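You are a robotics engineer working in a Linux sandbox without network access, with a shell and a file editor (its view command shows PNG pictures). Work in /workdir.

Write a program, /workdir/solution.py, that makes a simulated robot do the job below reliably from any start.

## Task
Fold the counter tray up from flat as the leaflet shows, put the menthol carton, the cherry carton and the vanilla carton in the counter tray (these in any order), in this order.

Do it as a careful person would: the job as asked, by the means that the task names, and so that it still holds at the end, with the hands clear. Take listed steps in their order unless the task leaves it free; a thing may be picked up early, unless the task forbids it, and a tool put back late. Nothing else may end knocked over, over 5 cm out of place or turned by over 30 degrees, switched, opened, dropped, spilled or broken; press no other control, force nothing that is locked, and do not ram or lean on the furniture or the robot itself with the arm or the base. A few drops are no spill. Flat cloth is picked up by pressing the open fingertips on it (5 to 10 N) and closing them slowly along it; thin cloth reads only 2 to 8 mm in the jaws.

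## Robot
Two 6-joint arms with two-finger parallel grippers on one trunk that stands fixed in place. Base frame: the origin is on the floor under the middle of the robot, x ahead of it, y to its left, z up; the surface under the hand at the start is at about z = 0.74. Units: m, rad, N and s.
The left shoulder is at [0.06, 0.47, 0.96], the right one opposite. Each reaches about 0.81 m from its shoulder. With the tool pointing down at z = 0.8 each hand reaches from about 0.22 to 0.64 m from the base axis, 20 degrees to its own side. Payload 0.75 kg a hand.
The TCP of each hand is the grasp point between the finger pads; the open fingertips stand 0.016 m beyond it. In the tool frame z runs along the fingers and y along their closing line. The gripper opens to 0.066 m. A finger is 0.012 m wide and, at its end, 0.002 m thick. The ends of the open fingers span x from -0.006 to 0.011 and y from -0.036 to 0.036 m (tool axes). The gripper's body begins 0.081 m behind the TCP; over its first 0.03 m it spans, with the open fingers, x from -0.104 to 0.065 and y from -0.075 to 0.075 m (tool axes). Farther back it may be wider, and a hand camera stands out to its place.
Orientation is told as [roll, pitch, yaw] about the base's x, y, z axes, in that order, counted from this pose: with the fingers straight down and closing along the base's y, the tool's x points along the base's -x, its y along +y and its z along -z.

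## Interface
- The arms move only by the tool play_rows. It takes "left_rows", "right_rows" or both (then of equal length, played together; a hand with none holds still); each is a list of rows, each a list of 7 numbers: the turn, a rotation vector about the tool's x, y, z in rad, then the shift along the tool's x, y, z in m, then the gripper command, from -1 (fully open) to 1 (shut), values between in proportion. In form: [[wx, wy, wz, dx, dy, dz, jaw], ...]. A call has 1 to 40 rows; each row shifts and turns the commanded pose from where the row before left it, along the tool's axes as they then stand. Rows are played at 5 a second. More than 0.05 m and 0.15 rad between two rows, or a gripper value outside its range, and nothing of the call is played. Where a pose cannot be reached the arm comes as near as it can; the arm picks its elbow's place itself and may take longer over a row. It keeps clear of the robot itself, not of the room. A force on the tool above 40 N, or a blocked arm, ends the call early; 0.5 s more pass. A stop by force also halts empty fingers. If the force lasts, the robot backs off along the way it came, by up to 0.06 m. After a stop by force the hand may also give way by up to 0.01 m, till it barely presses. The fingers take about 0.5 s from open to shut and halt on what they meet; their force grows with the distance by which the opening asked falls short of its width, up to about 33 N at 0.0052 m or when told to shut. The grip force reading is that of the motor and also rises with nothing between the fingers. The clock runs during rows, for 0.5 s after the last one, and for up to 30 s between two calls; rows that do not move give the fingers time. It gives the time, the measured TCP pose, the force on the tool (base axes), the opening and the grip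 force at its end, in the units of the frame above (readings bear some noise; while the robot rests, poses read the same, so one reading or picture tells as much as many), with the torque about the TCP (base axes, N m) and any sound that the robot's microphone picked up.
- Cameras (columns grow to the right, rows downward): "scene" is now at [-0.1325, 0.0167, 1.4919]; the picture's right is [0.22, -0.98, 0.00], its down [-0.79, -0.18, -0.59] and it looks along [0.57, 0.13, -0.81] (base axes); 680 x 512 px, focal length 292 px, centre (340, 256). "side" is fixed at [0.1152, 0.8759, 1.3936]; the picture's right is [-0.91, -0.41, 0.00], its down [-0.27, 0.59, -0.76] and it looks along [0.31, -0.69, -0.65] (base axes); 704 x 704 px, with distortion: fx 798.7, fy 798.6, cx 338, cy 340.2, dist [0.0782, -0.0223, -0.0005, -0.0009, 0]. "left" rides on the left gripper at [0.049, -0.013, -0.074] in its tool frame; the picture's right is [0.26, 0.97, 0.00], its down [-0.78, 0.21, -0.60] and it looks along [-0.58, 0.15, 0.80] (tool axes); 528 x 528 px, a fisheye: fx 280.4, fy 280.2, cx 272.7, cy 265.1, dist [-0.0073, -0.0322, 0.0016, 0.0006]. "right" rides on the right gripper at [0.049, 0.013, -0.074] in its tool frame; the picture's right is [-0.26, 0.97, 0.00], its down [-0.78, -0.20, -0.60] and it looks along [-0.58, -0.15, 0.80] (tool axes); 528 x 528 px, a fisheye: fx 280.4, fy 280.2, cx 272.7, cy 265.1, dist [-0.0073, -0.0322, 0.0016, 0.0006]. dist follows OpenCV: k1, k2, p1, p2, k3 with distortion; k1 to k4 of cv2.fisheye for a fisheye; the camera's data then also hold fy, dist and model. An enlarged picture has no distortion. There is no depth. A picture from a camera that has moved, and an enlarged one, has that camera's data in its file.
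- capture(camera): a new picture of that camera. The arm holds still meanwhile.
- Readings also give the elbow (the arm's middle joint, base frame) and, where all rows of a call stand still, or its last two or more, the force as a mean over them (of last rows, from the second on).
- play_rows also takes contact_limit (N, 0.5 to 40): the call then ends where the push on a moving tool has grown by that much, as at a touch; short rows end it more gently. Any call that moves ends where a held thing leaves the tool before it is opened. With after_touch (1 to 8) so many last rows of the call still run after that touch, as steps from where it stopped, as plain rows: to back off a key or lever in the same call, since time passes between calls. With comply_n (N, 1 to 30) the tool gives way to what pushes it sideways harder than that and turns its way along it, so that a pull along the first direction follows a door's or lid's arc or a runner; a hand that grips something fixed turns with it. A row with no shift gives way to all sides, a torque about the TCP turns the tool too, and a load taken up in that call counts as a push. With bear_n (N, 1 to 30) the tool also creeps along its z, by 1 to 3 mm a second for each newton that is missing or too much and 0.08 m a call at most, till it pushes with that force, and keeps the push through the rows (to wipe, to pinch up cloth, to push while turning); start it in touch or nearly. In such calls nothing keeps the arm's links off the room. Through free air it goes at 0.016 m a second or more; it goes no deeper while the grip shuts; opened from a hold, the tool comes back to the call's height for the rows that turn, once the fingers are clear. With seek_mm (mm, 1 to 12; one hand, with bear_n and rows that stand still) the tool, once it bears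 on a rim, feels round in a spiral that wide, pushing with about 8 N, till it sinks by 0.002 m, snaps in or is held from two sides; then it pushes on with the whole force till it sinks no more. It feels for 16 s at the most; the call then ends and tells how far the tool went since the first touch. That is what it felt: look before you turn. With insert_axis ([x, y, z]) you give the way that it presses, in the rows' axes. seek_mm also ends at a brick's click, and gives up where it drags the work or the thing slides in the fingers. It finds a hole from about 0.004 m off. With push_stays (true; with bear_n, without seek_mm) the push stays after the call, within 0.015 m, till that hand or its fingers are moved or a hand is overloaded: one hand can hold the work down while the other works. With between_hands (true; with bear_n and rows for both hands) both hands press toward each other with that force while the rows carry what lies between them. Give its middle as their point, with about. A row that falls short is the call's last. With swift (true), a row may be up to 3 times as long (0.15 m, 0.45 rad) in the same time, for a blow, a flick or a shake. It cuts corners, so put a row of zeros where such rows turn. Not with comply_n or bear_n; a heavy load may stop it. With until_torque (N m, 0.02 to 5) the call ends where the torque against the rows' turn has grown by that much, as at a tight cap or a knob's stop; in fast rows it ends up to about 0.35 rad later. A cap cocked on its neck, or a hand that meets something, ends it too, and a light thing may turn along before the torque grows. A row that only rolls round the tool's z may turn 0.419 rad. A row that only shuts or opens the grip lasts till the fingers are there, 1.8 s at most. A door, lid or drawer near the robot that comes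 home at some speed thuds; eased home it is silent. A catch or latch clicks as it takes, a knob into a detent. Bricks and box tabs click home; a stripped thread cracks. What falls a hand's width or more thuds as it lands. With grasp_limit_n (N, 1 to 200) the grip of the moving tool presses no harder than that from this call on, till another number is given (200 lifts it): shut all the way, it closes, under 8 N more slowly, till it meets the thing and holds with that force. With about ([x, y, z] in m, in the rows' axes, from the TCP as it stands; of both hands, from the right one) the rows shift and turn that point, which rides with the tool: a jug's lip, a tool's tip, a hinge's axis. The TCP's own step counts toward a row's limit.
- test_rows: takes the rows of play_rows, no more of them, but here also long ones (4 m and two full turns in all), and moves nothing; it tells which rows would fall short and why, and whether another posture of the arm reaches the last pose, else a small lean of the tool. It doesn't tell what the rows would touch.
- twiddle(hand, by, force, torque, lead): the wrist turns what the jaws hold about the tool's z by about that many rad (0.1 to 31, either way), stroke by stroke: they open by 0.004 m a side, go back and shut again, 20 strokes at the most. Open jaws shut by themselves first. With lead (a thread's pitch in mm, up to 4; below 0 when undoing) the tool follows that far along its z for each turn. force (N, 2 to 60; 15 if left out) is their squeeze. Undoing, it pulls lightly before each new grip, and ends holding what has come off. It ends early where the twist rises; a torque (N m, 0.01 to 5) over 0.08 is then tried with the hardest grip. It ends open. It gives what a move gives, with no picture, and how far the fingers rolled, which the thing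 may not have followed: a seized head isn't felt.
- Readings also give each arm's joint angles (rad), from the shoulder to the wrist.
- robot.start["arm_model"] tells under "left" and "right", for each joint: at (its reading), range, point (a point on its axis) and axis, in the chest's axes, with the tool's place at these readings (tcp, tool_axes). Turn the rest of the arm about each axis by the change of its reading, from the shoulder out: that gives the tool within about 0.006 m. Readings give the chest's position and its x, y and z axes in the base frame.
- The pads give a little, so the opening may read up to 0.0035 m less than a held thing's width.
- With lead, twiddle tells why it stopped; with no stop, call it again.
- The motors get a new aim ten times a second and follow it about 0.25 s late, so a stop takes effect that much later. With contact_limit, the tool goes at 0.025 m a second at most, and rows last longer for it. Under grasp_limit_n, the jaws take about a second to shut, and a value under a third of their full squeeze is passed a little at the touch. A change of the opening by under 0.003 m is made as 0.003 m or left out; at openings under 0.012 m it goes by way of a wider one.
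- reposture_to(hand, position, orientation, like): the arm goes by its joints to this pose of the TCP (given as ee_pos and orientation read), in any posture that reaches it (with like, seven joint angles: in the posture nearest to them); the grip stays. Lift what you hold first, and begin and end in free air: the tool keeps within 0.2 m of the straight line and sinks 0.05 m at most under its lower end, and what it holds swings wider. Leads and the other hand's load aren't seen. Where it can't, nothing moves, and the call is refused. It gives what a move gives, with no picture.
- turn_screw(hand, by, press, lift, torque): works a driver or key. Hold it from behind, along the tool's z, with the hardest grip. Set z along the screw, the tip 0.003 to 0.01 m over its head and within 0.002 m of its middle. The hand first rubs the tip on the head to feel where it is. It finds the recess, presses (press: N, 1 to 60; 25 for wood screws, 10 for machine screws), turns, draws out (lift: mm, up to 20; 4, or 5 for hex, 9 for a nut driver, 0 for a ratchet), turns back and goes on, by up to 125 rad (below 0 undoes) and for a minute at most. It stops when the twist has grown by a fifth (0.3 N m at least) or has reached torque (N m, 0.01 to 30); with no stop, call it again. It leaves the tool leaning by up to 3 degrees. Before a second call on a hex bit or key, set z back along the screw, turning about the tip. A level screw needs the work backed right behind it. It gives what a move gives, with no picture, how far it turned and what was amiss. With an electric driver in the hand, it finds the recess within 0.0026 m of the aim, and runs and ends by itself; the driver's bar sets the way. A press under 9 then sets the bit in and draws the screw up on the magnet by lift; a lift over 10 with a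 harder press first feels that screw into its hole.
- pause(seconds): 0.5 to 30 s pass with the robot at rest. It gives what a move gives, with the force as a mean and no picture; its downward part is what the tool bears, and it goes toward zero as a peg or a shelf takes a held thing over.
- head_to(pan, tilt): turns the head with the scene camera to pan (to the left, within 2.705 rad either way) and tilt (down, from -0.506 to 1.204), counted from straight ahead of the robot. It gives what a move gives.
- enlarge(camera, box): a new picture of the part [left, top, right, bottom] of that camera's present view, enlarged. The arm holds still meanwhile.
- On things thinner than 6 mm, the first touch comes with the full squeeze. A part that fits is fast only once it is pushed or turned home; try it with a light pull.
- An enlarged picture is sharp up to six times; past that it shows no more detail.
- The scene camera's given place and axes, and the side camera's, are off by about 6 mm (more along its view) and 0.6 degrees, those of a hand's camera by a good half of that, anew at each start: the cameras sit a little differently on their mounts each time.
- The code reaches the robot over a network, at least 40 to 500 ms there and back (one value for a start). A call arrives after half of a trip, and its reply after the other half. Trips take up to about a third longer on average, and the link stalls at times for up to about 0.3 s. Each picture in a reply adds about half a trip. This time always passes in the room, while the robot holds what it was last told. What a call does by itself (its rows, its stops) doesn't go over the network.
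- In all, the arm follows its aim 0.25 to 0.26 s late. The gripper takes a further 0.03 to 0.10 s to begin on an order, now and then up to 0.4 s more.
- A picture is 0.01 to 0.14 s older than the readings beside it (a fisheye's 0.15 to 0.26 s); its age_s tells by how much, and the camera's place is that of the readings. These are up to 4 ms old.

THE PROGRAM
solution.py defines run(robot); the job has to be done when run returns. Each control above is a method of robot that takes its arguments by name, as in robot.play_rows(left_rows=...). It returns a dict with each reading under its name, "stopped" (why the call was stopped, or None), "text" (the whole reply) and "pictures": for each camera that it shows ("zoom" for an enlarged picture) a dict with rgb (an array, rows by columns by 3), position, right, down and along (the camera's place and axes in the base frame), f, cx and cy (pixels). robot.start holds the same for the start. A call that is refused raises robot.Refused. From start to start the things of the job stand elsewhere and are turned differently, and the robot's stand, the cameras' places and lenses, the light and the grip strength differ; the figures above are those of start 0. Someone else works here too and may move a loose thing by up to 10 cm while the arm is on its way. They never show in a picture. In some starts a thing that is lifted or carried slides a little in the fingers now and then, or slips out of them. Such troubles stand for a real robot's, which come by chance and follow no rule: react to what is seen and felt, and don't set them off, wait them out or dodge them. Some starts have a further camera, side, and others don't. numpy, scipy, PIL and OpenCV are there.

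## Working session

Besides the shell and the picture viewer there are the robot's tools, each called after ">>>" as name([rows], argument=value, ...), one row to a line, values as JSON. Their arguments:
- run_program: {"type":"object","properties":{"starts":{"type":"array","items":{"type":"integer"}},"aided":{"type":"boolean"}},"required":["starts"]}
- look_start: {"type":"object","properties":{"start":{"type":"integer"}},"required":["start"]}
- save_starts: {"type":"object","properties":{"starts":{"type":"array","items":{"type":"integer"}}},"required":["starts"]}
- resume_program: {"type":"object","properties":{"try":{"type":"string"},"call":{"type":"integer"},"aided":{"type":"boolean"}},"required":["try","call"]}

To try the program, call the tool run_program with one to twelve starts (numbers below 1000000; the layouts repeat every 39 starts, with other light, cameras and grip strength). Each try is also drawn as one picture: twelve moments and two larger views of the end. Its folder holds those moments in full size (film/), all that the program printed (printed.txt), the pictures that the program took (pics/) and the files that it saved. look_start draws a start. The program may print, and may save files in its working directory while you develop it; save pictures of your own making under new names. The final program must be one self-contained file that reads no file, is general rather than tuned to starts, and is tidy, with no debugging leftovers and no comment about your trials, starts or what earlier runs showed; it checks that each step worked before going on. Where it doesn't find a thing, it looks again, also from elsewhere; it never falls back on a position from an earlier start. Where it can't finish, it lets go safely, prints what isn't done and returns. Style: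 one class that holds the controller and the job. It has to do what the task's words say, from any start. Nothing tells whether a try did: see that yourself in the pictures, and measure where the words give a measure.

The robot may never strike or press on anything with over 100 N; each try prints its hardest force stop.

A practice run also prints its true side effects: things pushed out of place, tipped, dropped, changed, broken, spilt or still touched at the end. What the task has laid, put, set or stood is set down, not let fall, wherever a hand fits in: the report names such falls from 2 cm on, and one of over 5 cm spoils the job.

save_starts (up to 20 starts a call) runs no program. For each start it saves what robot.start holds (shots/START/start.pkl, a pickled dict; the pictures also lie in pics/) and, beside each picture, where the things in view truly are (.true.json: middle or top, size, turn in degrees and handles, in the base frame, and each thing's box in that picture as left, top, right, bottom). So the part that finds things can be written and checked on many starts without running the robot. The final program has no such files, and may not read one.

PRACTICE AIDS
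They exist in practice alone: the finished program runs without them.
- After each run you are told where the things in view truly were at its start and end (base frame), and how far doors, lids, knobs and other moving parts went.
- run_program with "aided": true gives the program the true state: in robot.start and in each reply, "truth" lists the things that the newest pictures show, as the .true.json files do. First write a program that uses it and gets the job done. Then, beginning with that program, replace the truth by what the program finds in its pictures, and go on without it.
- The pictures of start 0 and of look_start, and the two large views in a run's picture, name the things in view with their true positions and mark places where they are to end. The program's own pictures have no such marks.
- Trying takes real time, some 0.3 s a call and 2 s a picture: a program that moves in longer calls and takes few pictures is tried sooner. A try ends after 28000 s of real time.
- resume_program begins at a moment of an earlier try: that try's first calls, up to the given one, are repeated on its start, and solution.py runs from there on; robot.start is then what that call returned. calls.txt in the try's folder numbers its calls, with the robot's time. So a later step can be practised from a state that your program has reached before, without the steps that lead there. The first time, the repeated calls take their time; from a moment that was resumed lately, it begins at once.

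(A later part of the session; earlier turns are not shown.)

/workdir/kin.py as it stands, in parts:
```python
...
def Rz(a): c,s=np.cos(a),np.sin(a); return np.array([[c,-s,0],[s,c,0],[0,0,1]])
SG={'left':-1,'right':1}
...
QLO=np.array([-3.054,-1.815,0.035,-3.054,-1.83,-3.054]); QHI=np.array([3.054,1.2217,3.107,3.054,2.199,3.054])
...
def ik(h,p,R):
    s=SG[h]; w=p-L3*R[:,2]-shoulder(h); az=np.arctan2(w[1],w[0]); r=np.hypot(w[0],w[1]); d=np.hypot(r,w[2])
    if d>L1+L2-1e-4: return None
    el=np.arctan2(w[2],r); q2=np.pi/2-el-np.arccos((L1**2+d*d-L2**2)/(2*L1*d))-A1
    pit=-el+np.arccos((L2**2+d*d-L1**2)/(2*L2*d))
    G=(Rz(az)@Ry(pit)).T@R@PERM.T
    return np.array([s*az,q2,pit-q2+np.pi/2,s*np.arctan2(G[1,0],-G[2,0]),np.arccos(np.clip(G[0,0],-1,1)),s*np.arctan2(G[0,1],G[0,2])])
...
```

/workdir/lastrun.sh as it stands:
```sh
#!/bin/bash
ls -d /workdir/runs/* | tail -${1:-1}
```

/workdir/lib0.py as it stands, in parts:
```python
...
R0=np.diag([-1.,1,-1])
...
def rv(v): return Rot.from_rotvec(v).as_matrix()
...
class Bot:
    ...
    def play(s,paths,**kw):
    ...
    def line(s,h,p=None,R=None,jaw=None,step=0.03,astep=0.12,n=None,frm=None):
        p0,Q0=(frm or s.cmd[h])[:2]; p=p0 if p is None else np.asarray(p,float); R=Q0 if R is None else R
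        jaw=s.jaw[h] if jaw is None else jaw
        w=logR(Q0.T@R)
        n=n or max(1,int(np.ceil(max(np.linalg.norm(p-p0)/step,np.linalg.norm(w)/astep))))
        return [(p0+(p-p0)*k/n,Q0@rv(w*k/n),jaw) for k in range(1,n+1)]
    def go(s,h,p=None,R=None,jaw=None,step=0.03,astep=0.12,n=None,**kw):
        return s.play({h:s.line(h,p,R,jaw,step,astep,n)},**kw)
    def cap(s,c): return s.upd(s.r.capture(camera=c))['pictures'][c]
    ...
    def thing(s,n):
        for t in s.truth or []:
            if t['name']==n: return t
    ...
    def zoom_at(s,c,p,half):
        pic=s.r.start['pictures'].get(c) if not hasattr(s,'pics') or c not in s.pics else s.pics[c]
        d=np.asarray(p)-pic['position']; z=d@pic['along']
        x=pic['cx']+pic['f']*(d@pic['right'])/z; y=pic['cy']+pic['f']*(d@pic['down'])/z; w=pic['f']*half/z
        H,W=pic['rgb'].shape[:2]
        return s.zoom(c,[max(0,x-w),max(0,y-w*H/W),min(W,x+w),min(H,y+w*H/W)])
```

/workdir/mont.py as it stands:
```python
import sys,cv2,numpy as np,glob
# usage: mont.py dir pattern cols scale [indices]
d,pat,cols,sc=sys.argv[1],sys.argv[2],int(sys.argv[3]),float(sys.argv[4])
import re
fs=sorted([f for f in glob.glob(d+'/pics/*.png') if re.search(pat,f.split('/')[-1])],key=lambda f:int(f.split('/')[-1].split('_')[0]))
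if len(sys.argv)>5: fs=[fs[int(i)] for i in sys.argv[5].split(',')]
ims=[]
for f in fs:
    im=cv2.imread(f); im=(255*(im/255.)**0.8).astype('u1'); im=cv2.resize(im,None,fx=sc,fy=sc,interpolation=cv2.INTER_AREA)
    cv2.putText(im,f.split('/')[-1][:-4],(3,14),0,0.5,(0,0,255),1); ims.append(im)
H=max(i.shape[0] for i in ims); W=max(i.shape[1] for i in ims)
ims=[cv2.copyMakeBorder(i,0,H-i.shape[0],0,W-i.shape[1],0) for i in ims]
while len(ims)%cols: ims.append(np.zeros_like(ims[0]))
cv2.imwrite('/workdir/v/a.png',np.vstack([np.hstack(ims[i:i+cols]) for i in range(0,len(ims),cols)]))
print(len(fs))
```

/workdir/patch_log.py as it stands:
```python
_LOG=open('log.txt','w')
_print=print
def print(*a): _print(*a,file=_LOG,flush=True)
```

>>> run_program(starts=[3], aided=true)

```text
start 3: the program ran to its end; ended at 51 s after 34 calls; force stops 1, the hardest at 40 N; side effects: ct tray is still touched; picture: runs/009_start3/film.png
truly, at the start (base frame, m): counter tray middle [0.397, 0.087, 0.741], turned 91.0 degrees; menthol carton middle [0.468, 0.365, 0.762], turned -32.0 degrees; counter tray inside top [0.393, 0.087, 0.743], turned 91.0 degrees; cherry carton middle [0.533, -0.284, 0.762], turned 166.0 degrees; vanilla carton middle [0.426, -0.271, 0.762], turned -174.0 degrees; counter tray left inner wall middle [0.4, -0.114, 0.741], turned to 0.0 degrees (shut 90.0, open 0.0); counter tray left back ear middle [0.312, -0.054, 0.741], turned to 0.0 degrees (shut 90.0, open 0.0); counter tray left wall top middle [0.4, -0.085, 0.741], turned to 0.0 degrees (shut 90.0, open 0.0); counter tray left outer wall middle [0.399, -0.055, 0.741], turned to 0.0 degrees (shut 90.0, open 0.0); counter tray right outer wall middle [0.394, 0.23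, 0.741], turned to 0.0 degrees (shut 90.0, open 0.0); counter tray right wall top middle [0.393, 0.26, 0.741], turned to 0.0 degrees (shut 90.0, open 0.0); counter tray right back ear middle [0.307, 0.225, 0.741], turned to 0.0 degrees (shut 90.0, open 0.0); counter tray right inner wall middle [0.393, 0.289, 0.741], turned to 0.0 degrees (shut 90.0, open 0.0); counter tray right front ear middle [0.481, 0.228, 0.741], turned to 0.0 degrees (shut 90.0, open 0.0); counter tray left front ear middle [0.486, -0.051, 0.741], turned to 0.0 degrees (shut 90.0, open 0.0); counter tray back wall middle [0.308, 0.086, 0.741], turned to 0.0 degrees (shut 90.0, open 0.0)
truly, at the end (base frame, m): counter tray middle [0.398, 0.086, 0.741], turned 91.0 degrees; menthol carton middle [0.468, 0.365, 0.762], turned -32.0 degrees; counter tray inside top [0.394, 0.086, 0.743], turned 91.0 degrees; cherry carton middle [0.533, -0.284, 0.762], turned 166.0 degrees; vanilla carton middle [0.426, -0.271, 0.762], turned -174.0 degrees; counter tray right outer wall middle [0.395, 0.229, 0.742], turned to 0.0 degrees (shut 90.0, open 0.0); counter tray right wall top middle [0.395, 0.259, 0.742], turned to -0.0 degrees (shut 90.0, open 0.0); counter tray right front ear middle [0.482, 0.227, 0.742], turned to 0.0 degrees (shut 90.0, open 0.0); counter tray right back ear middle [0.309, 0.224, 0.742], turned to 0.0 degrees (shut 90.0, open 0.0); counter tray right inner wall middle [0.394, 0.288, 0.742], turned to -0.0 degrees (shut 90.0, open 0.0); counter tray left inner wall middle [0.401, -0.115, 0.741], turned to -0.0 degrees (shut 90.0, open 0.0); counter tray front wall middle [0.486, 0.088, 0.742], turned to 0.0 degrees (shut 90.0, open 0.0); counter tray back wall middle [0.309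, 0.085, 0.742], turned to 0.0 degrees (shut 90.0, open 0.0); counter tray left wall top middle [0.401, -0.086, 0.742], turned to -0.0 degrees (shut 90.0, open 0.0); counter tray left outer wall middle [0.4, -0.056, 0.741], turned to 0.0 degrees (shut 90.0, open 0.0); counter tray left back ear middle [0.313, -0.055, 0.742], turned to 0.0 degrees (shut 90.0, open 0.0)
truly, parts that move: counter tray left inner wall turns from 90 (shut) to 0 (open) degrees: 0 at the start, 0 to 0 on the way, -0 at the end; counter tray left back ear turns from 90 (shut) to 0 (open) degrees: 0 at the start, 0 to 0 on the way, 0 at the end; counter tray left wall top turns from 90 (shut) to 0 (open) degrees: 0 at the start, 0 to 0 on the way, -0 at the end; counter tray left outer wall turns from 90 (shut) to 0 (open) degrees: 0 at the start, 0 to 0.1 on the way, 0 at the end; counter tray right outer wall turns from 90 (shut) to 0 (open) degrees: 0 at the start, 0 to 0 on the way, 0 at the end; counter tray right wall top turns from 90 (shut) to 0 (open) degrees: 0 at the start, 0 to 0 on the way, -0 at the end; counter tray right back ear turns from 90 (shut) to 0 (open) degrees: 0 at the start, 0 to 0 on the way, 0 at the end; counter tray right inner wall turns from 90 (shut) to 0 (open) degrees: 0 at the start, 0 to 0 on the way, -0 at the end
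```

```bash
cd /workdir; d=$(./lastrun.sh); cat $d/log.txt | sed -E 's/ [a-z]{2,3}=-?0\b//g'; python3 mont.py $d zoom 4 0.5
```

```text
over t=3.5 | l p=[0.3982 0.1737 0.8127] e=[ 2.7 -1.7  6.9] a=[-0.4 -0.4 -0.1] F=[0.7, 0.0, 3.2] g=0.0 | r p=[ 0.4028 -0.1325  0.8271] e=[-0.1  3.8  7.5] a=[ 0.7 -0.4 -0.1] F=[0.8, 1.0, 2.6] g=0.0661
down t=5.6 | l p=[0.4001 0.1711 0.759 ] e=[ 4.6 -4.3 13.2] a=[-0.5 -0.7  0.2] F=[-2.2, 2.2, 17.1] g=0.0 | r p=[ 0.4056 -0.1337  0.7785] e=[ 2.7  2.6 11.9] a=[ 1.  -0.2 -0.6] F=[-6.5, -9.2, 16.4] g=0.0661
     [0.397, 0.087, 0.741] yaw 91.0 tilt 0
   >> stopped in row 3 (right hand): the force on the tool passed its limit at 40 N (the readings are from after the stop); the commanded pose is now the measured one
u-0.235 t=7.5 | r p=[ 0.4066 -0.1328  0.7785] e=[ 3.9 -6.5 11.9] a=[ 0.6  0.7 -1.5] F=[1.6, -0.5, 5.1] g=0.0661
u-0.225 t=8.9 | r p=[ 0.4051 -0.1239  0.7822] e=[ 2.6 -7.6 15.6] a=[ 0.9  0.5 -1.4] F=[-5.8, -4.2, 2.3] g=0.0661
u-0.22 t=10.0 | r p=[ 0.4068 -0.1191  0.7832] e=[ 4.3 -7.8 16.6] a=[ 0.9  0.3 -1.5] F=[-5.7, -4.9, 2.3] g=0.0661
u-0.215 t=11.1 | r p=[ 0.4054 -0.1127  0.782 ] e=[ 3.  -6.4 15.4] a=[ 0.9  0.3 -1.4] F=[-4.8, -5.2, 2.8] g=0.0661
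     [0.398, 0.086, 0.741] yaw 91.0 tilt 0
z0.003 t=13.1 | r p=[ 0.4059 -0.113   0.7828] e=[ 3.6 -8.7 10.2] a=[ 0.5  0.6 -1.6] F=[-4.6, -3.3, 0.2] g=0.0661
     [0.398, 0.086, 0.741] yaw 91.0 tilt 0
z0.008 t=14.5 | r p=[ 0.4047 -0.1138  0.7826] e=[ 2.4 -9.5  5. ] a=[ 0.2  1.  -1.5] F=[-2.8, -2.4, -2.6] g=0.0661
     [0.398, 0.086, 0.741] yaw 91.0 tilt 0
z0.013 t=16.0 | r p=[ 0.4037 -0.1147  0.7823] e=[  1.4 -10.4  -0.3] a=[-0.2  1.5 -1.6] F=[0.3, -0.9, -4.0] g=0.0661
     [0.398, 0.086, 0.741] yaw 91.0 tilt 0
z0.02 t=17.6 | r p=[ 0.4033 -0.1149  0.7865] e=[  1.  -10.6  -3.1] a=[-0.3  1.6 -1.6] F=[-0.9, -0.3, -5.8] g=0.0661
     [0.398, 0.086, 0.741] yaw 91.0 tilt 0
a30 t=20.1 | r p=[ 0.4044 -0.0973  0.8116] e=[  2.4 -12.   -3. ] a=[-0.5  1.7 -1.6] F=[-1.0, -0.3, -5.6] g=0.0661
     [0.398, 0.086, 0.741] yaw 91.0 tilt 0
a45 t=22.1 | r p=[ 0.4057 -0.0832  0.831 ] e=[  3.9 -12.2  -2.3] a=[-0.5  1.7 -1.6] F=[-0.8, -0.9, -4.3] g=0.0661
     [0.398, 0.086, 0.741] yaw 91.0 tilt 0
a60 t=24.1 | r p=[ 0.4069 -0.0636  0.8502] e=[  5.5 -11.3   2.6] a=[ 0.   1.1 -1.6] F=[-2.3, -2.6, -2.9] g=0.0661
     [0.398, 0.086, 0.741] yaw 91.0 tilt 0
a75 t=26.2 | r p=[ 0.4084 -0.0404  0.8728] e=[ 7.3 -9.8 16.2] a=[ 0.8  0.  -1.5] F=[-6.2, -6.5, 1.1] g=0.0661
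     [0.398, 0.086, 0.741] yaw 91.0 tilt 0
a90 t=28.2 | r p=[ 0.4088 -0.0161  0.8765] e=[ 8.2 -8.8 16.9] a=[ 0.8  0.1 -1.6] F=[-7.4, -6.9, 1.6] g=0.0661
     [0.398, 0.086, 0.741] yaw 91.0 tilt 0
     [0.398, 0.086, 0.741] yaw 91.0 tilt 0
     [0.398, 0.086, 0.741] yaw 91.0 tilt 0
[0.398, 0.086, 0.741] yaw 91.0 tilt 0
[0.398, 0.086, 0.741] yaw 91.0 tilt 0
[0.398, 0.086, 0.741] yaw 91.0 tilt 0
13
```

View /workdir/v/a.png

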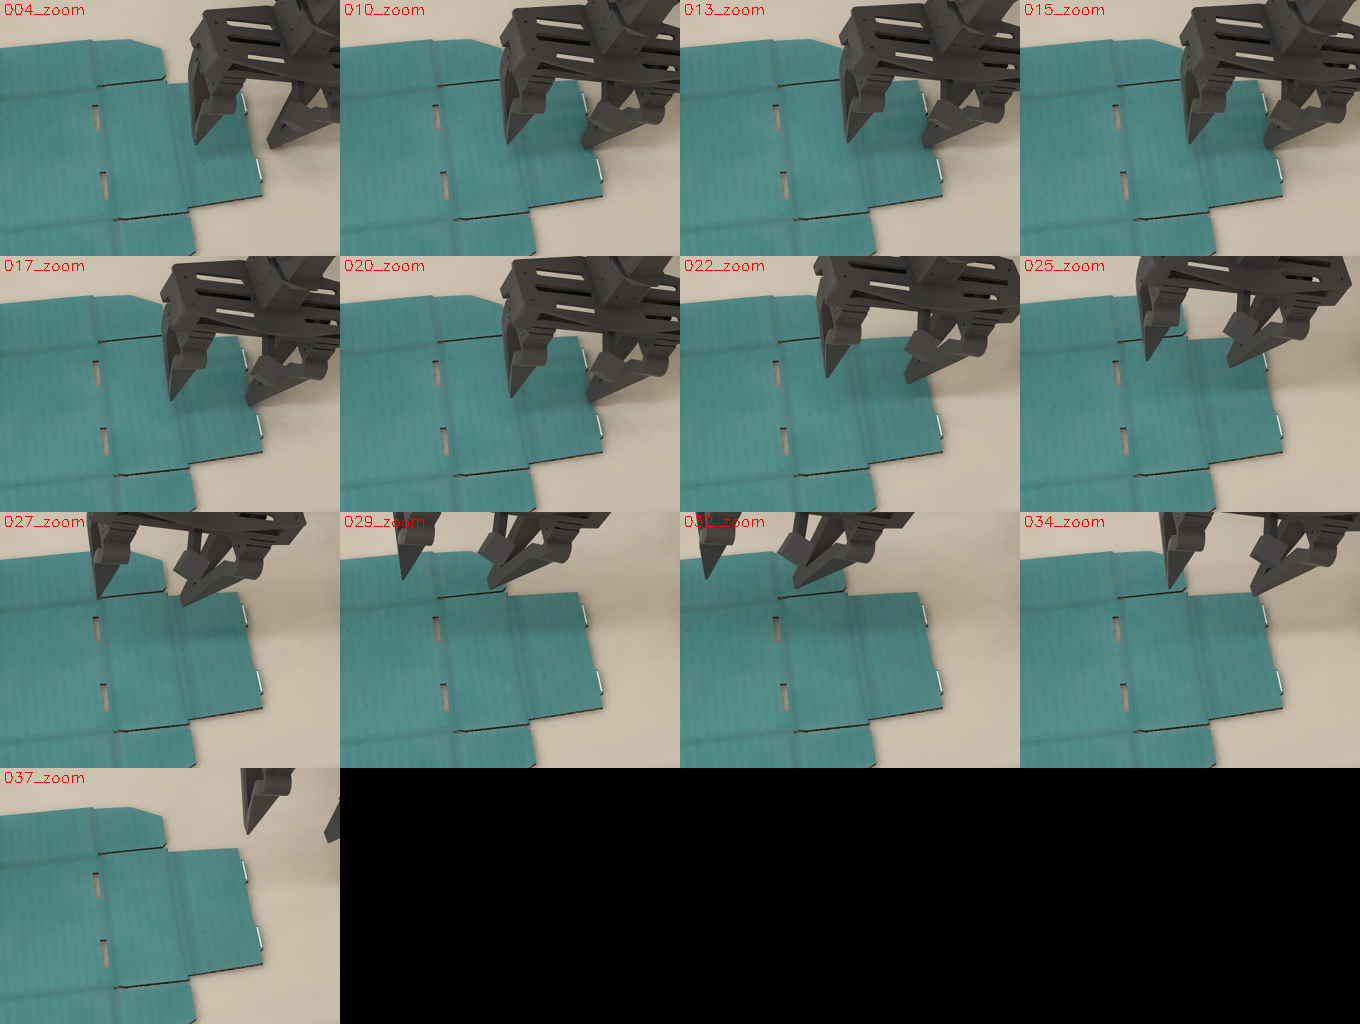

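```bash
cd /workdir; cat > geo.py <<'E'
import json,glob,pickle,numpy as np,collections
np.set_printoptions(precision=4,suppress=True,linewidth=200)
acc=collections.defaultdict(list); poses={}
data={}
for s in range(39):
    th={}
    for f in glob.glob(f'shots/{s}/pics/*.true.json'):
        for t in json.load(open(f))['things']: th[t['name']]=t
    data[s]=th
    t=th['counter tray']; poses[s]=[*t['centre'][:2],np.radians(t['yaw'])]
for it in range(4):
    acc.clear()
    for s,th in data.items():
        x,y,a=poses[s]; R=np.array([[np.cos(a),-np.sin(a)],[np.sin(a),np.cos(a)]])
        for n,t in th.items():
            if 'counter' in n:
                for k in ('centre','pivot','handles','top'):
                    if k in t:
                        p=np.array(t[k]).ravel()[:2]; acc[n,k].append((s,R.T@(p-[x,y]),p))
    mean={k:np.mean([v[1] for v in vs],0) for k,vs in acc.items()}
    for s in data:
        A=np.array([mean[k] for k,vs in acc.items() for v in vs if v[0]==s]); B=np.array([v[2] for k,vs in acc.items() for v in vs if v[0]==s])
        a=A-A.mean(0); b=B-B.mean(0); an=np.arctan2((a[:,0]*b[:,1]-a[:,1]*b[:,0]).sum(),(a*b).sum())
        R=np.array([[np.cos(an),-np.sin(an)],[np.sin(an),np.cos(an)]]); poses[s]=[*(B.mean(0)-R@A.mean(0)),an]
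for k in sorted(mean): print(k,len(acc[k]),mean[k]*1000,np.std([v[1] for v in acc[k]],0)*1000)
pickle.dump(poses,open('poses.pkl','wb'))
E
python3 geo.py
```

```text
('counter tray', 'centre') 39 [0.0132 0.0111] [0.8145 2.1929]
('counter tray back wall', 'centre') 34 [-0.0112 88.1575] [1.8479 2.3428]
('counter tray back wall', 'pivot') 34 [-0.0473 61.456 ] [1.5582 2.3785]
('counter tray front wall', 'centre') 34 [  0.0495 -88.4899] [0.3304 1.5918]
('counter tray front wall', 'pivot') 34 [  0.0883 -61.7013] [0.3953 1.6399]
('counter tray inside', 'top') 39 [0.0138 3.9893] [0.9614 2.1575]
('counter tray leaflet', 'centre') 2 [-92.8689  61.3569] [116.0941 274.603 ]
('counter tray left back ear', 'centre') 33 [-139.59     86.6667] [1.8598 3.7242]
('counter tray left back ear', 'handles') 33 [-161.9165   82.6073] [1.8374 3.8796]
('counter tray left back ear', 'pivot') 33 [-112.3801   88.5687] [1.8321 3.4204]
('counter tray left front ear', 'centre') 33 [-139.4413  -86.8187] [0.2843 3.6558]
('counter tray left front ear', 'handles') 33 [-161.7798  -82.9311] [0.2824 3.9643]
('counter tray left front ear', 'pivot') 33 [-112.2538  -88.8444] [0.2613 3.4701]
('counter tray left inner wall', 'centre') 37 [-201.624    -0.1736] [0.9908 4.0027]
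('counter tray left inner wall', 'handles') 37 [-219.8996   -0.1554] [0.8877 4.158 ]
('counter tray left inner wall', 'pivot') 37 [-175.578    -0.1543] [0.9546 3.7212]
('counter tray left outer wall', 'centre') 39 [-142.4135   -0.109 ] [0.936  3.4163]
('counter tray left outer wall', 'pivot') 39 [-115.7314   -0.1467] [0.9068 3.1404]
('counter tray left wall top', 'centre') 38 [-172.3171   -0.2138] [0.954  3.6479]
('counter tray left wall top', 'pivot') 38 [-168.7803   -0.1968] [0.9475 3.6277]
('counter tray right back ear', 'centre') 32 [139.6472  86.7567] [1.8394 0.954 ]
('counter tray right back ear', 'handles') 32 [161.8524  82.7671] [1.7024 0.8307]
('counter tray right back ear', 'pivot') 32 [112.4517  88.8636] [1.8241 1.3996]
('counter tray right front ear', 'centre') 31 [139.6898 -86.6846] [0.2537 0.2947]
('counter tray right front ear', 'handles') 31 [162.0125 -82.6409] [0.2906 0.2635]
('counter tray right front ear', 'pivot') 31 [112.5176 -88.7072] [0.2478 0.2728]
('counter tray right inner wall', 'centre') 37 [201.7513  -0.0296] [0.8808 0.3775]
('counter tray right inner wall', 'handles') 37 [219.9538   0.096 ] [0.8793 0.341 ]
('counter tray right inner wall', 'pivot') 37 [175.616    0.0694] [0.9216 0.6155]
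('counter tray right outer wall', 'centre') 38 [142.7442   0.1269] [0.6947 0.7292]
('counter tray right outer wall', 'pivot') 38 [116.0478   0.2   ] [0.5663 0.7952]
('counter tray right wall top', 'centre') 39 [172.4135   0.0271] [0.902 0.634]
('counter tray right wall top', 'pivot') 39 [168.8917   0.0454] [0.9028 0.6668]
```

```bash
cd /workdir; cat > e7.py <<'E'
def run(robot):
    b=Bot(robot); rng=np.random.default_rng(1)
    t=b.thing('counter tray'); C=np.array(t['centre']); C[2]=0.74; a=np.radians(t['yaw'])
    U=np.array([np.cos(a),np.sin(a),0]); U=U*np.sign(U[1]); Z=np.array([0,0,1.]); V=np.cross(U,Z)
    W=lambda u,v,z:C+u*U+v*V+z*Z
    park={'left':np.array([0.33,0.42,1.02]),'right':np.array([0.33,-0.42,1.02])}
    b.play({h:b.line(h,park[h]) for h in park})
    out={'truth':b.truth,'zoom':[],'data':[]}
    for u in (-0.15,0,0.15):
        out['zoom'].append(b.zoom_at('scene',W(u,0,0),0.16))
    for h in ('right','left'):
        s=SG[h]; n=0
        while n<14:
            p=W(-s*rng.uniform(0.0,0.16),rng.uniform(-0.08,0.08),rng.uniform(0.06,0.14))
            R=rv([rng.uniform(-0.1,0.5)*s,rng.uniform(-0.4,0.2),0])@Rz(s*rng.uniform(-1.6,2.0))@R0
            q=ik(h,p,R)
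            if q is None or (q>QHI-0.15).any() or (q<QLO+0.15).any() or q[4]<0.3 or abs(q[3])>1.3 or (p-0.2*R[:,2])[0]<0.27: continue
            n+=1
            b.go(h,p,R,-1 if n%4 else 1)
            for k in range(4):
                if k==0: b.go(h,n=2)
                else:
                    b.go(h,b.cmd[h][0]+rng.normal(size=3)*[0.01,0.01,0.006],rv(rng.normal(size=3)*0.03)@b.cmd[h][1],step=0.005)
                rec={'h':h,'cmd':b.cmd[h],'read':{k:v for k,v in b.last.items() if k not in('pictures','truth')}}
                if k in (0,3): rec['pic']=b.cap(h)
                out['data'].append(rec)
        b.go(h,park[h],R0)
    pickle.dump(out,open('out.pkl','wb'))
E
cat patch_log.py lib0.py kin.py e7.py > solution.py
```

```text
(no output)
```

>>> run_program(starts=[33,21], aided=true)

```text
start 33: the program ran to its end; ended at 249 s after 202 calls; force stops 0; side effects: none; picture: runs/010_start33/film.png
truly, at the start (base frame, m): counter tray middle [0.383, 0.014, 0.741], turned 88.0 degrees; menthol carton middle [0.546, 0.413, 0.762], turned -117.0 degrees; counter tray inside top [0.379, 0.014, 0.743], turned 88.0 degrees; cherry carton middle [0.604, -0.29, 0.762], turned 134.0 degrees; vanilla carton middle [0.396, -0.309, 0.762], turned -142.0 degrees; counter tray right wall top middle [0.388, 0.186, 0.741], turned to 0.0 degrees (shut 90.0, open 0.0); counter tray right outer wall middle [0.387, 0.156, 0.741], turned to 0.0 degrees (shut 90.0, open 0.0); counter tray right inner wall middle [0.389, 0.216, 0.741], turned to 0.0 degrees (shut 90.0, open 0.0); counter tray right back ear middle [0.3, 0.156, 0.741], turned to 0.0 degrees (shut 90.0, open 0.0); counter tray right front ear middle [0.474, 0.151, 0.741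], turned to 0.0 degrees (shut 90.0, open 0.0); counter tray back wall middle [0.295, 0.016, 0.741], turned to 0.0 degrees (shut 90.0, open 0.0); counter tray front wall middle [0.472, 0.012, 0.741], turned to 0.0 degrees (shut 90.0, open 0.0); counter tray left inner wall middle [0.378, -0.188, 0.741], turned to 0.0 degrees (shut 90.0, open 0.0); counter tray left wall top middle [0.379, -0.158, 0.741], turned to 0.0 degrees (shut 90.0, open 0.0); counter tray left outer wall middle [0.38, -0.129, 0.741], turned to 0.0 degrees (shut 90.0, open 0.0); counter tray left back ear middle [0.293, -0.123, 0.741], turned to 0.0 degrees (shut 90.0, open 0.0)
truly, at the end (base frame, m): counter tray middle [0.383, 0.014, 0.741], turned 88.0 degrees; menthol carton middle [0.546, 0.413, 0.762], turned -117.0 degrees; counter tray inside top [0.379, 0.014, 0.743], turned 88.0 degrees; cherry carton middle [0.604, -0.29, 0.762], turned 134.0 degrees; vanilla carton middle [0.396, -0.309, 0.762], turned -142.0 degrees; counter tray right inner wall middle [0.389, 0.216, 0.741], turned to 0.0 degrees (shut 90.0, open 0.0); counter tray right wall top middle [0.388, 0.186, 0.741], turned to 0.0 degrees (shut 90.0, open 0.0); counter tray left inner wall middle [0.378, -0.188, 0.741], turned to 0.0 degrees (shut 90.0, open 0.0); counter tray right back ear middle [0.3, 0.156, 0.741], turned to 0.0 degrees (shut 90.0, open 0.0); counter tray right outer wall middle [0.387, 0.156, 0.741], turned to 0.0 degrees (shut 90.0, open 0.0); counter tray left wall top middle [0.379, -0.158, 0.741], turned to 0.0 degrees (shut 90.0, open 0.0); counter tray left outer wall middle [0.38, -0.129, 0.741], turned to 0.0 degrees (shut 90.0, open 0.0); counter tray left back ear middle [0.293, -0.123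, 0.741], turned to 0.0 degrees (shut 90.0, open 0.0); counter tray right front ear middle [0.474, 0.151, 0.741], turned to 0.0 degrees (shut 90.0, open 0.0); counter tray left front ear middle [0.466, -0.128, 0.741], turned to 0.0 degrees (shut 90.0, open 0.0)
truly, parts that move: counter tray right wall top turns from 90 (shut) to 0 (open) degrees: 0 at the start, 0 to 0 on the way, 0 at the end; counter tray right outer wall turns from 90 (shut) to 0 (open) degrees: 0 at the start, 0 to 0 on the way, 0 at the end; counter tray right inner wall turns from 90 (shut) to 0 (open) degrees: 0 at the start, 0 to 0 on the way, 0 at the end; counter tray right back ear turns from 90 (shut) to 0 (open) degrees: 0 at the start, 0 to 0 on the way, 0 at the end; counter tray right front ear turns from 90 (shut) to 0 (open) degrees: 0 at the start, 0 to 0 on the way, 0 at the end; counter tray back wall turns from 90 (shut) to 0 (open) degrees: 0 at the start, 0 to 0 on the way, 0 at the end; counter tray front wall turns from 90 (shut) to 0 (open) degrees: 0 at the start, 0 to 0 on the way, 0 at the end; counter tray left inner wall turns from 90 (shut) to 0 (open) degrees: 0 at the start, 0 to 0 on the way, 0 at the end

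start 21: the program ran to its end; ended at 258 s after 202 calls; force stops 0; side effects: none; picture: runs/010_start21/film.png
truly, at the start (base frame, m): counter tray middle [0.37, -0.042, 0.741], turned -83.0 degrees; menthol carton middle [0.639, 0.3, 0.762], turned -30.0 degrees; counter tray inside top [0.374, -0.042, 0.743], turned -83.0 degrees; cherry carton middle [0.391, -0.408, 0.762], turned -68.0 degrees; vanilla carton middle [0.566, -0.286, 0.762], turned 30.0 degrees; counter tray right outer wall middle [0.386, -0.184, 0.741], turned to 0.0 degrees (shut 90.0, open 0.0); counter tray right wall top middle [0.39, -0.214, 0.741], turned to 0.0 degrees (shut 90.0, open 0.0); counter tray right inner wall middle [0.393, -0.243, 0.741], turned to 0.0 degrees (shut 90.0, open 0.0); counter tray right front ear middle [0.3, -0.191, 0.741], turned to 0.0 degrees (shut 90.0, open 0.0); counter tray left outer wall middle [0.353, 0.099, 0.741], turned to 0.0 degrees (shut 90.0, open 0.0); counter tray left wall top middle [0.35, 0.129, 0.741], turned to 0.0 degrees (shut 90.0, open 0.0); counter tray right back ear middle [0.472, -0.171, 0.741], turned to 0.0 degrees (shut 90.0, open 0.0); counter tray left front ear middle [0.268, 0.086, 0.741], turned to 0.0 degrees (shut 90.0, open 0.0); counter tray left back ear middle [0.44, 0.106, 0.741], turned to 0.0 degrees (shut 90.0, open 0.0); counter tray left inner wall middle [0.347, 0.158, 0.741], turned to 0.0 degrees (shut 90.0, open 0.0); counter tray front wall middle [0.282, -0.053, 0.741], turned to 0.0 degrees (shut 90.0, open 0.0)
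truly, at the end (base frame, m): counter tray middle [0.37, -0.042, 0.741], turned -83.0 degrees; menthol carton middle [0.639, 0.3, 0.762], turned -30.0 degrees; counter tray inside top [0.374, -0.042, 0.743], turned -83.0 degrees; cherry carton middle [0.391, -0.408, 0.762], turned -68.0 degrees; vanilla carton middle [0.566, -0.286, 0.762], turned 30.0 degrees; counter tray right inner wall middle [0.393, -0.243, 0.741], turned to 0.0 degrees (shut 90.0, open 0.0); counter tray right wall top middle [0.39, -0.214, 0.741], turned to 0.0 degrees (shut 90.0, open 0.0); counter tray right front ear middle [0.3, -0.191, 0.741], turned to 0.0 degrees (shut 90.0, open 0.0); counter tray right outer wall middle [0.386, -0.184, 0.741], turned to 0.0 degrees (shut 90.0, open 0.0); counter tray left inner wall middle [0.347, 0.158, 0.741], turned to 0.0 degrees (shut 90.0, open 0.0); counter tray right back ear middle [0.472, -0.171, 0.741], turned to 0.0 degrees (shut 90.0, open 0.0); counter tray left wall top middle [0.35, 0.129, 0.741], turned to 0.0 degrees (shut 90.0, open 0.0); counter tray left outer wall middle [0.353, 0.099, 0.741], turned to 0.0 degrees (shut 90.0, open 0.0); counter tray left back ear middle [0.44, 0.106, 0.741], turned to 0.0 degrees (shut 90.0, open 0.0); counter tray left front ear middle [0.268, 0.086, 0.741], turned to 0.0 degrees (shut 90.0, open 0.0)
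truly, parts that move: counter tray right outer wall turns from 90 (shut) to 0 (open) degrees: 0 at the start, 0 to 0 on the way, 0 at the end; counter tray right wall top turns from 90 (shut) to 0 (open) degrees: 0 at the start, 0 to 0 on the way, 0 at the end; counter tray right inner wall turns from 90 (shut) to 0 (open) degrees: 0 at the start, 0 to 0 on the way, 0 at the end; counter tray right front ear turns from 90 (shut) to 0 (open) degrees: 0 at the start, 0 to 0 on the way, 0 at the end; counter tray left outer wall turns from 90 (shut) to 0 (open) degrees: 0 at the start, 0 to 0 on the way, 0 at the end; counter tray left wall top turns from 90 (shut) to 0 (open) degrees: 0 at the start, 0 to 0 on the way, 0 at the end; counter tray right back ear turns from 90 (shut) to 0 (open) degrees: 0 at the start, 0 to 0 on the way, 0 at the end; counter tray left front ear turns from 90 (shut) to 0 (open) degrees: 0 at the start, 0 to 0 on the way, 0 at the end
```

```bash
cd /workdir; sed -i "s/if 'counter' in n:/if 'counter' in n and 'leaflet' not in n:/" geo.py; python3 geo.py | grep -E "right|front wall"; grep -h -o '"name": "counter tray leaflet"[^}]*' shots/*/pics/*.true.json | sort -u; cat > ortho.py <<'E'
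import pickle,cv2,numpy as np
poses=pickle.load(open('poses.pkl','rb'))
out=pickle.load(open('runs/010_start33/out.pkl','rb')); x,y,a=poses[33]
U=np.array([np.cos(a),np.sin(a),0]);V=np.array([-np.sin(a),np.cos(a),0])
pic=out['zoom'][2]
k=5000
s=np.arange(0,0.25*k)/k; t=-np.arange(-0.13*k,0.13*k)/k
S,T=np.meshgrid(s,t); X=np.array([x,y,0.7425])+S[...,None]*U+T[...,None]*V-pic['position']
z=X@pic['along']; u=pic['cx']+pic['f']*(X@pic['right'])/z; v=pic['cy']+pic['f']*(X@pic['down'])/z
im=cv2.remap(pic['rgb'][...,::-1].copy(),u.astype('f4'),v.astype('f4'),cv2.INTER_CUBIC)
im=(255*(im/255.)**0.7).astype('u1')
cv2.imwrite('v/a.png',im)
E
python3 ortho.py
```

```text
('counter tray front wall', 'centre') 34 [  0.0443 -88.2092] [0.3196 0.237 ]
('counter tray front wall', 'pivot') 34 [  0.1127 -61.4198] [0.2636 0.2818]
('counter tray right back ear', 'centre') 32 [139.6342  86.7677] [0.2041 0.3211]
('counter tray right back ear', 'handles') 32 [161.8397  82.7782] [0.2975 0.2734]
('counter tray right back ear', 'pivot') 32 [112.4353  88.8726] [0.2652 0.3086]
('counter tray right front ear', 'centre') 31 [139.6685 -86.6725] [0.2539 0.2945]
('counter tray right front ear', 'handles') 31 [161.9911 -82.6284] [0.2906 0.2624]
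('counter tray right front ear', 'pivot') 31 [112.4963 -88.6958] [0.2479 0.2736]
('counter tray right inner wall', 'centre') 37 [201.744   -0.0187] [0.2841 0.2486]
('counter tray right inner wall', 'handles') 37 [219.9469   0.108 ] [0.2654 0.2946]
('counter tray right inner wall', 'pivot') 37 [175.6073   0.0791] [0.2822 0.235 ]
('counter tray right outer wall', 'centre') 38 [142.6268   0.0376] [0.305  0.3246]
('counter tray right outer wall', 'pivot') 38 [115.9303   0.0811] [0.2903 0.2637]
('counter tray right wall top', 'centre') 39 [172.4039   0.0371] [0.2899 0.267 ]
('counter tray right wall top', 'pivot') 39 [168.882    0.0551] [0.3083 0.2989]
"name": "counter tray leaflet", "centre": [0.629, 0.01, 0.873], "size": [0.42, 0.193, 0.265], "yaw": -82.0, "tilt": 0, "foot_top_z": [0.74, 1.005], "box": [198, 46, 370, 189]
"name": "counter tray leaflet", "centre": [0.629, 0.01, 0.873], "size": [0.42, 0.193, 0.265], "yaw": -82.0, "tilt": 0, "foot_top_z": [0.74, 1.005], "box": [446, 160, 570, 333]
"name": "counter tray leaflet", "centre": [0.629, 0.01, 0.873], "size": [0.42, 0.193, 0.265], "yaw": -82.0, "tilt": 0, "foot_top_z": [0.74, 1.005], "box": [492, 224, 710, 650]
"name": "counter tray leaflet", "centre": [0.629, 0.01, 0.873], "size": [0.42, 0.193, 0.265], "yaw": -82.0, "tilt": 0, "foot_top_z": [0.74, 1.005], "box": [63, 251, 386, 468]
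"name": "counter tray leaflet", "centre": [0.767, -0.124, 0.873], "size": [0.42, 0.193, 0.265], "yaw": -81.0, "tilt": 0, "foot_top_z": [0.74, 1.005], "box": [-33, 120, 173, 489]
"name": "counter tray leaflet", "centre": [0.767, -0.124, 0.873], "size": [0.42, 0.193, 0.265], "yaw": -81.0, "tilt": 0, "foot_top_z": [0.74, 1.005], "box": [295, 296, 497, 509]
"name": "counter tray leaflet", "centre": [0.767, -0.124, 0.873], "size": [0.42, 0.193, 0.265], "yaw": -81.0, "tilt": 0, "foot_top_z": [0.74, 1.005], "box": [337, 87, 489, 199]
"name": "counter tray leaflet", "centre": [0.767, -0.124, 0.873], "size": [0.42, 0.193, 0.265], "yaw": -81.0, "tilt": 0, "foot_top_z": [0.74, 1.005], "box": [66, 310, 257, 470]
```

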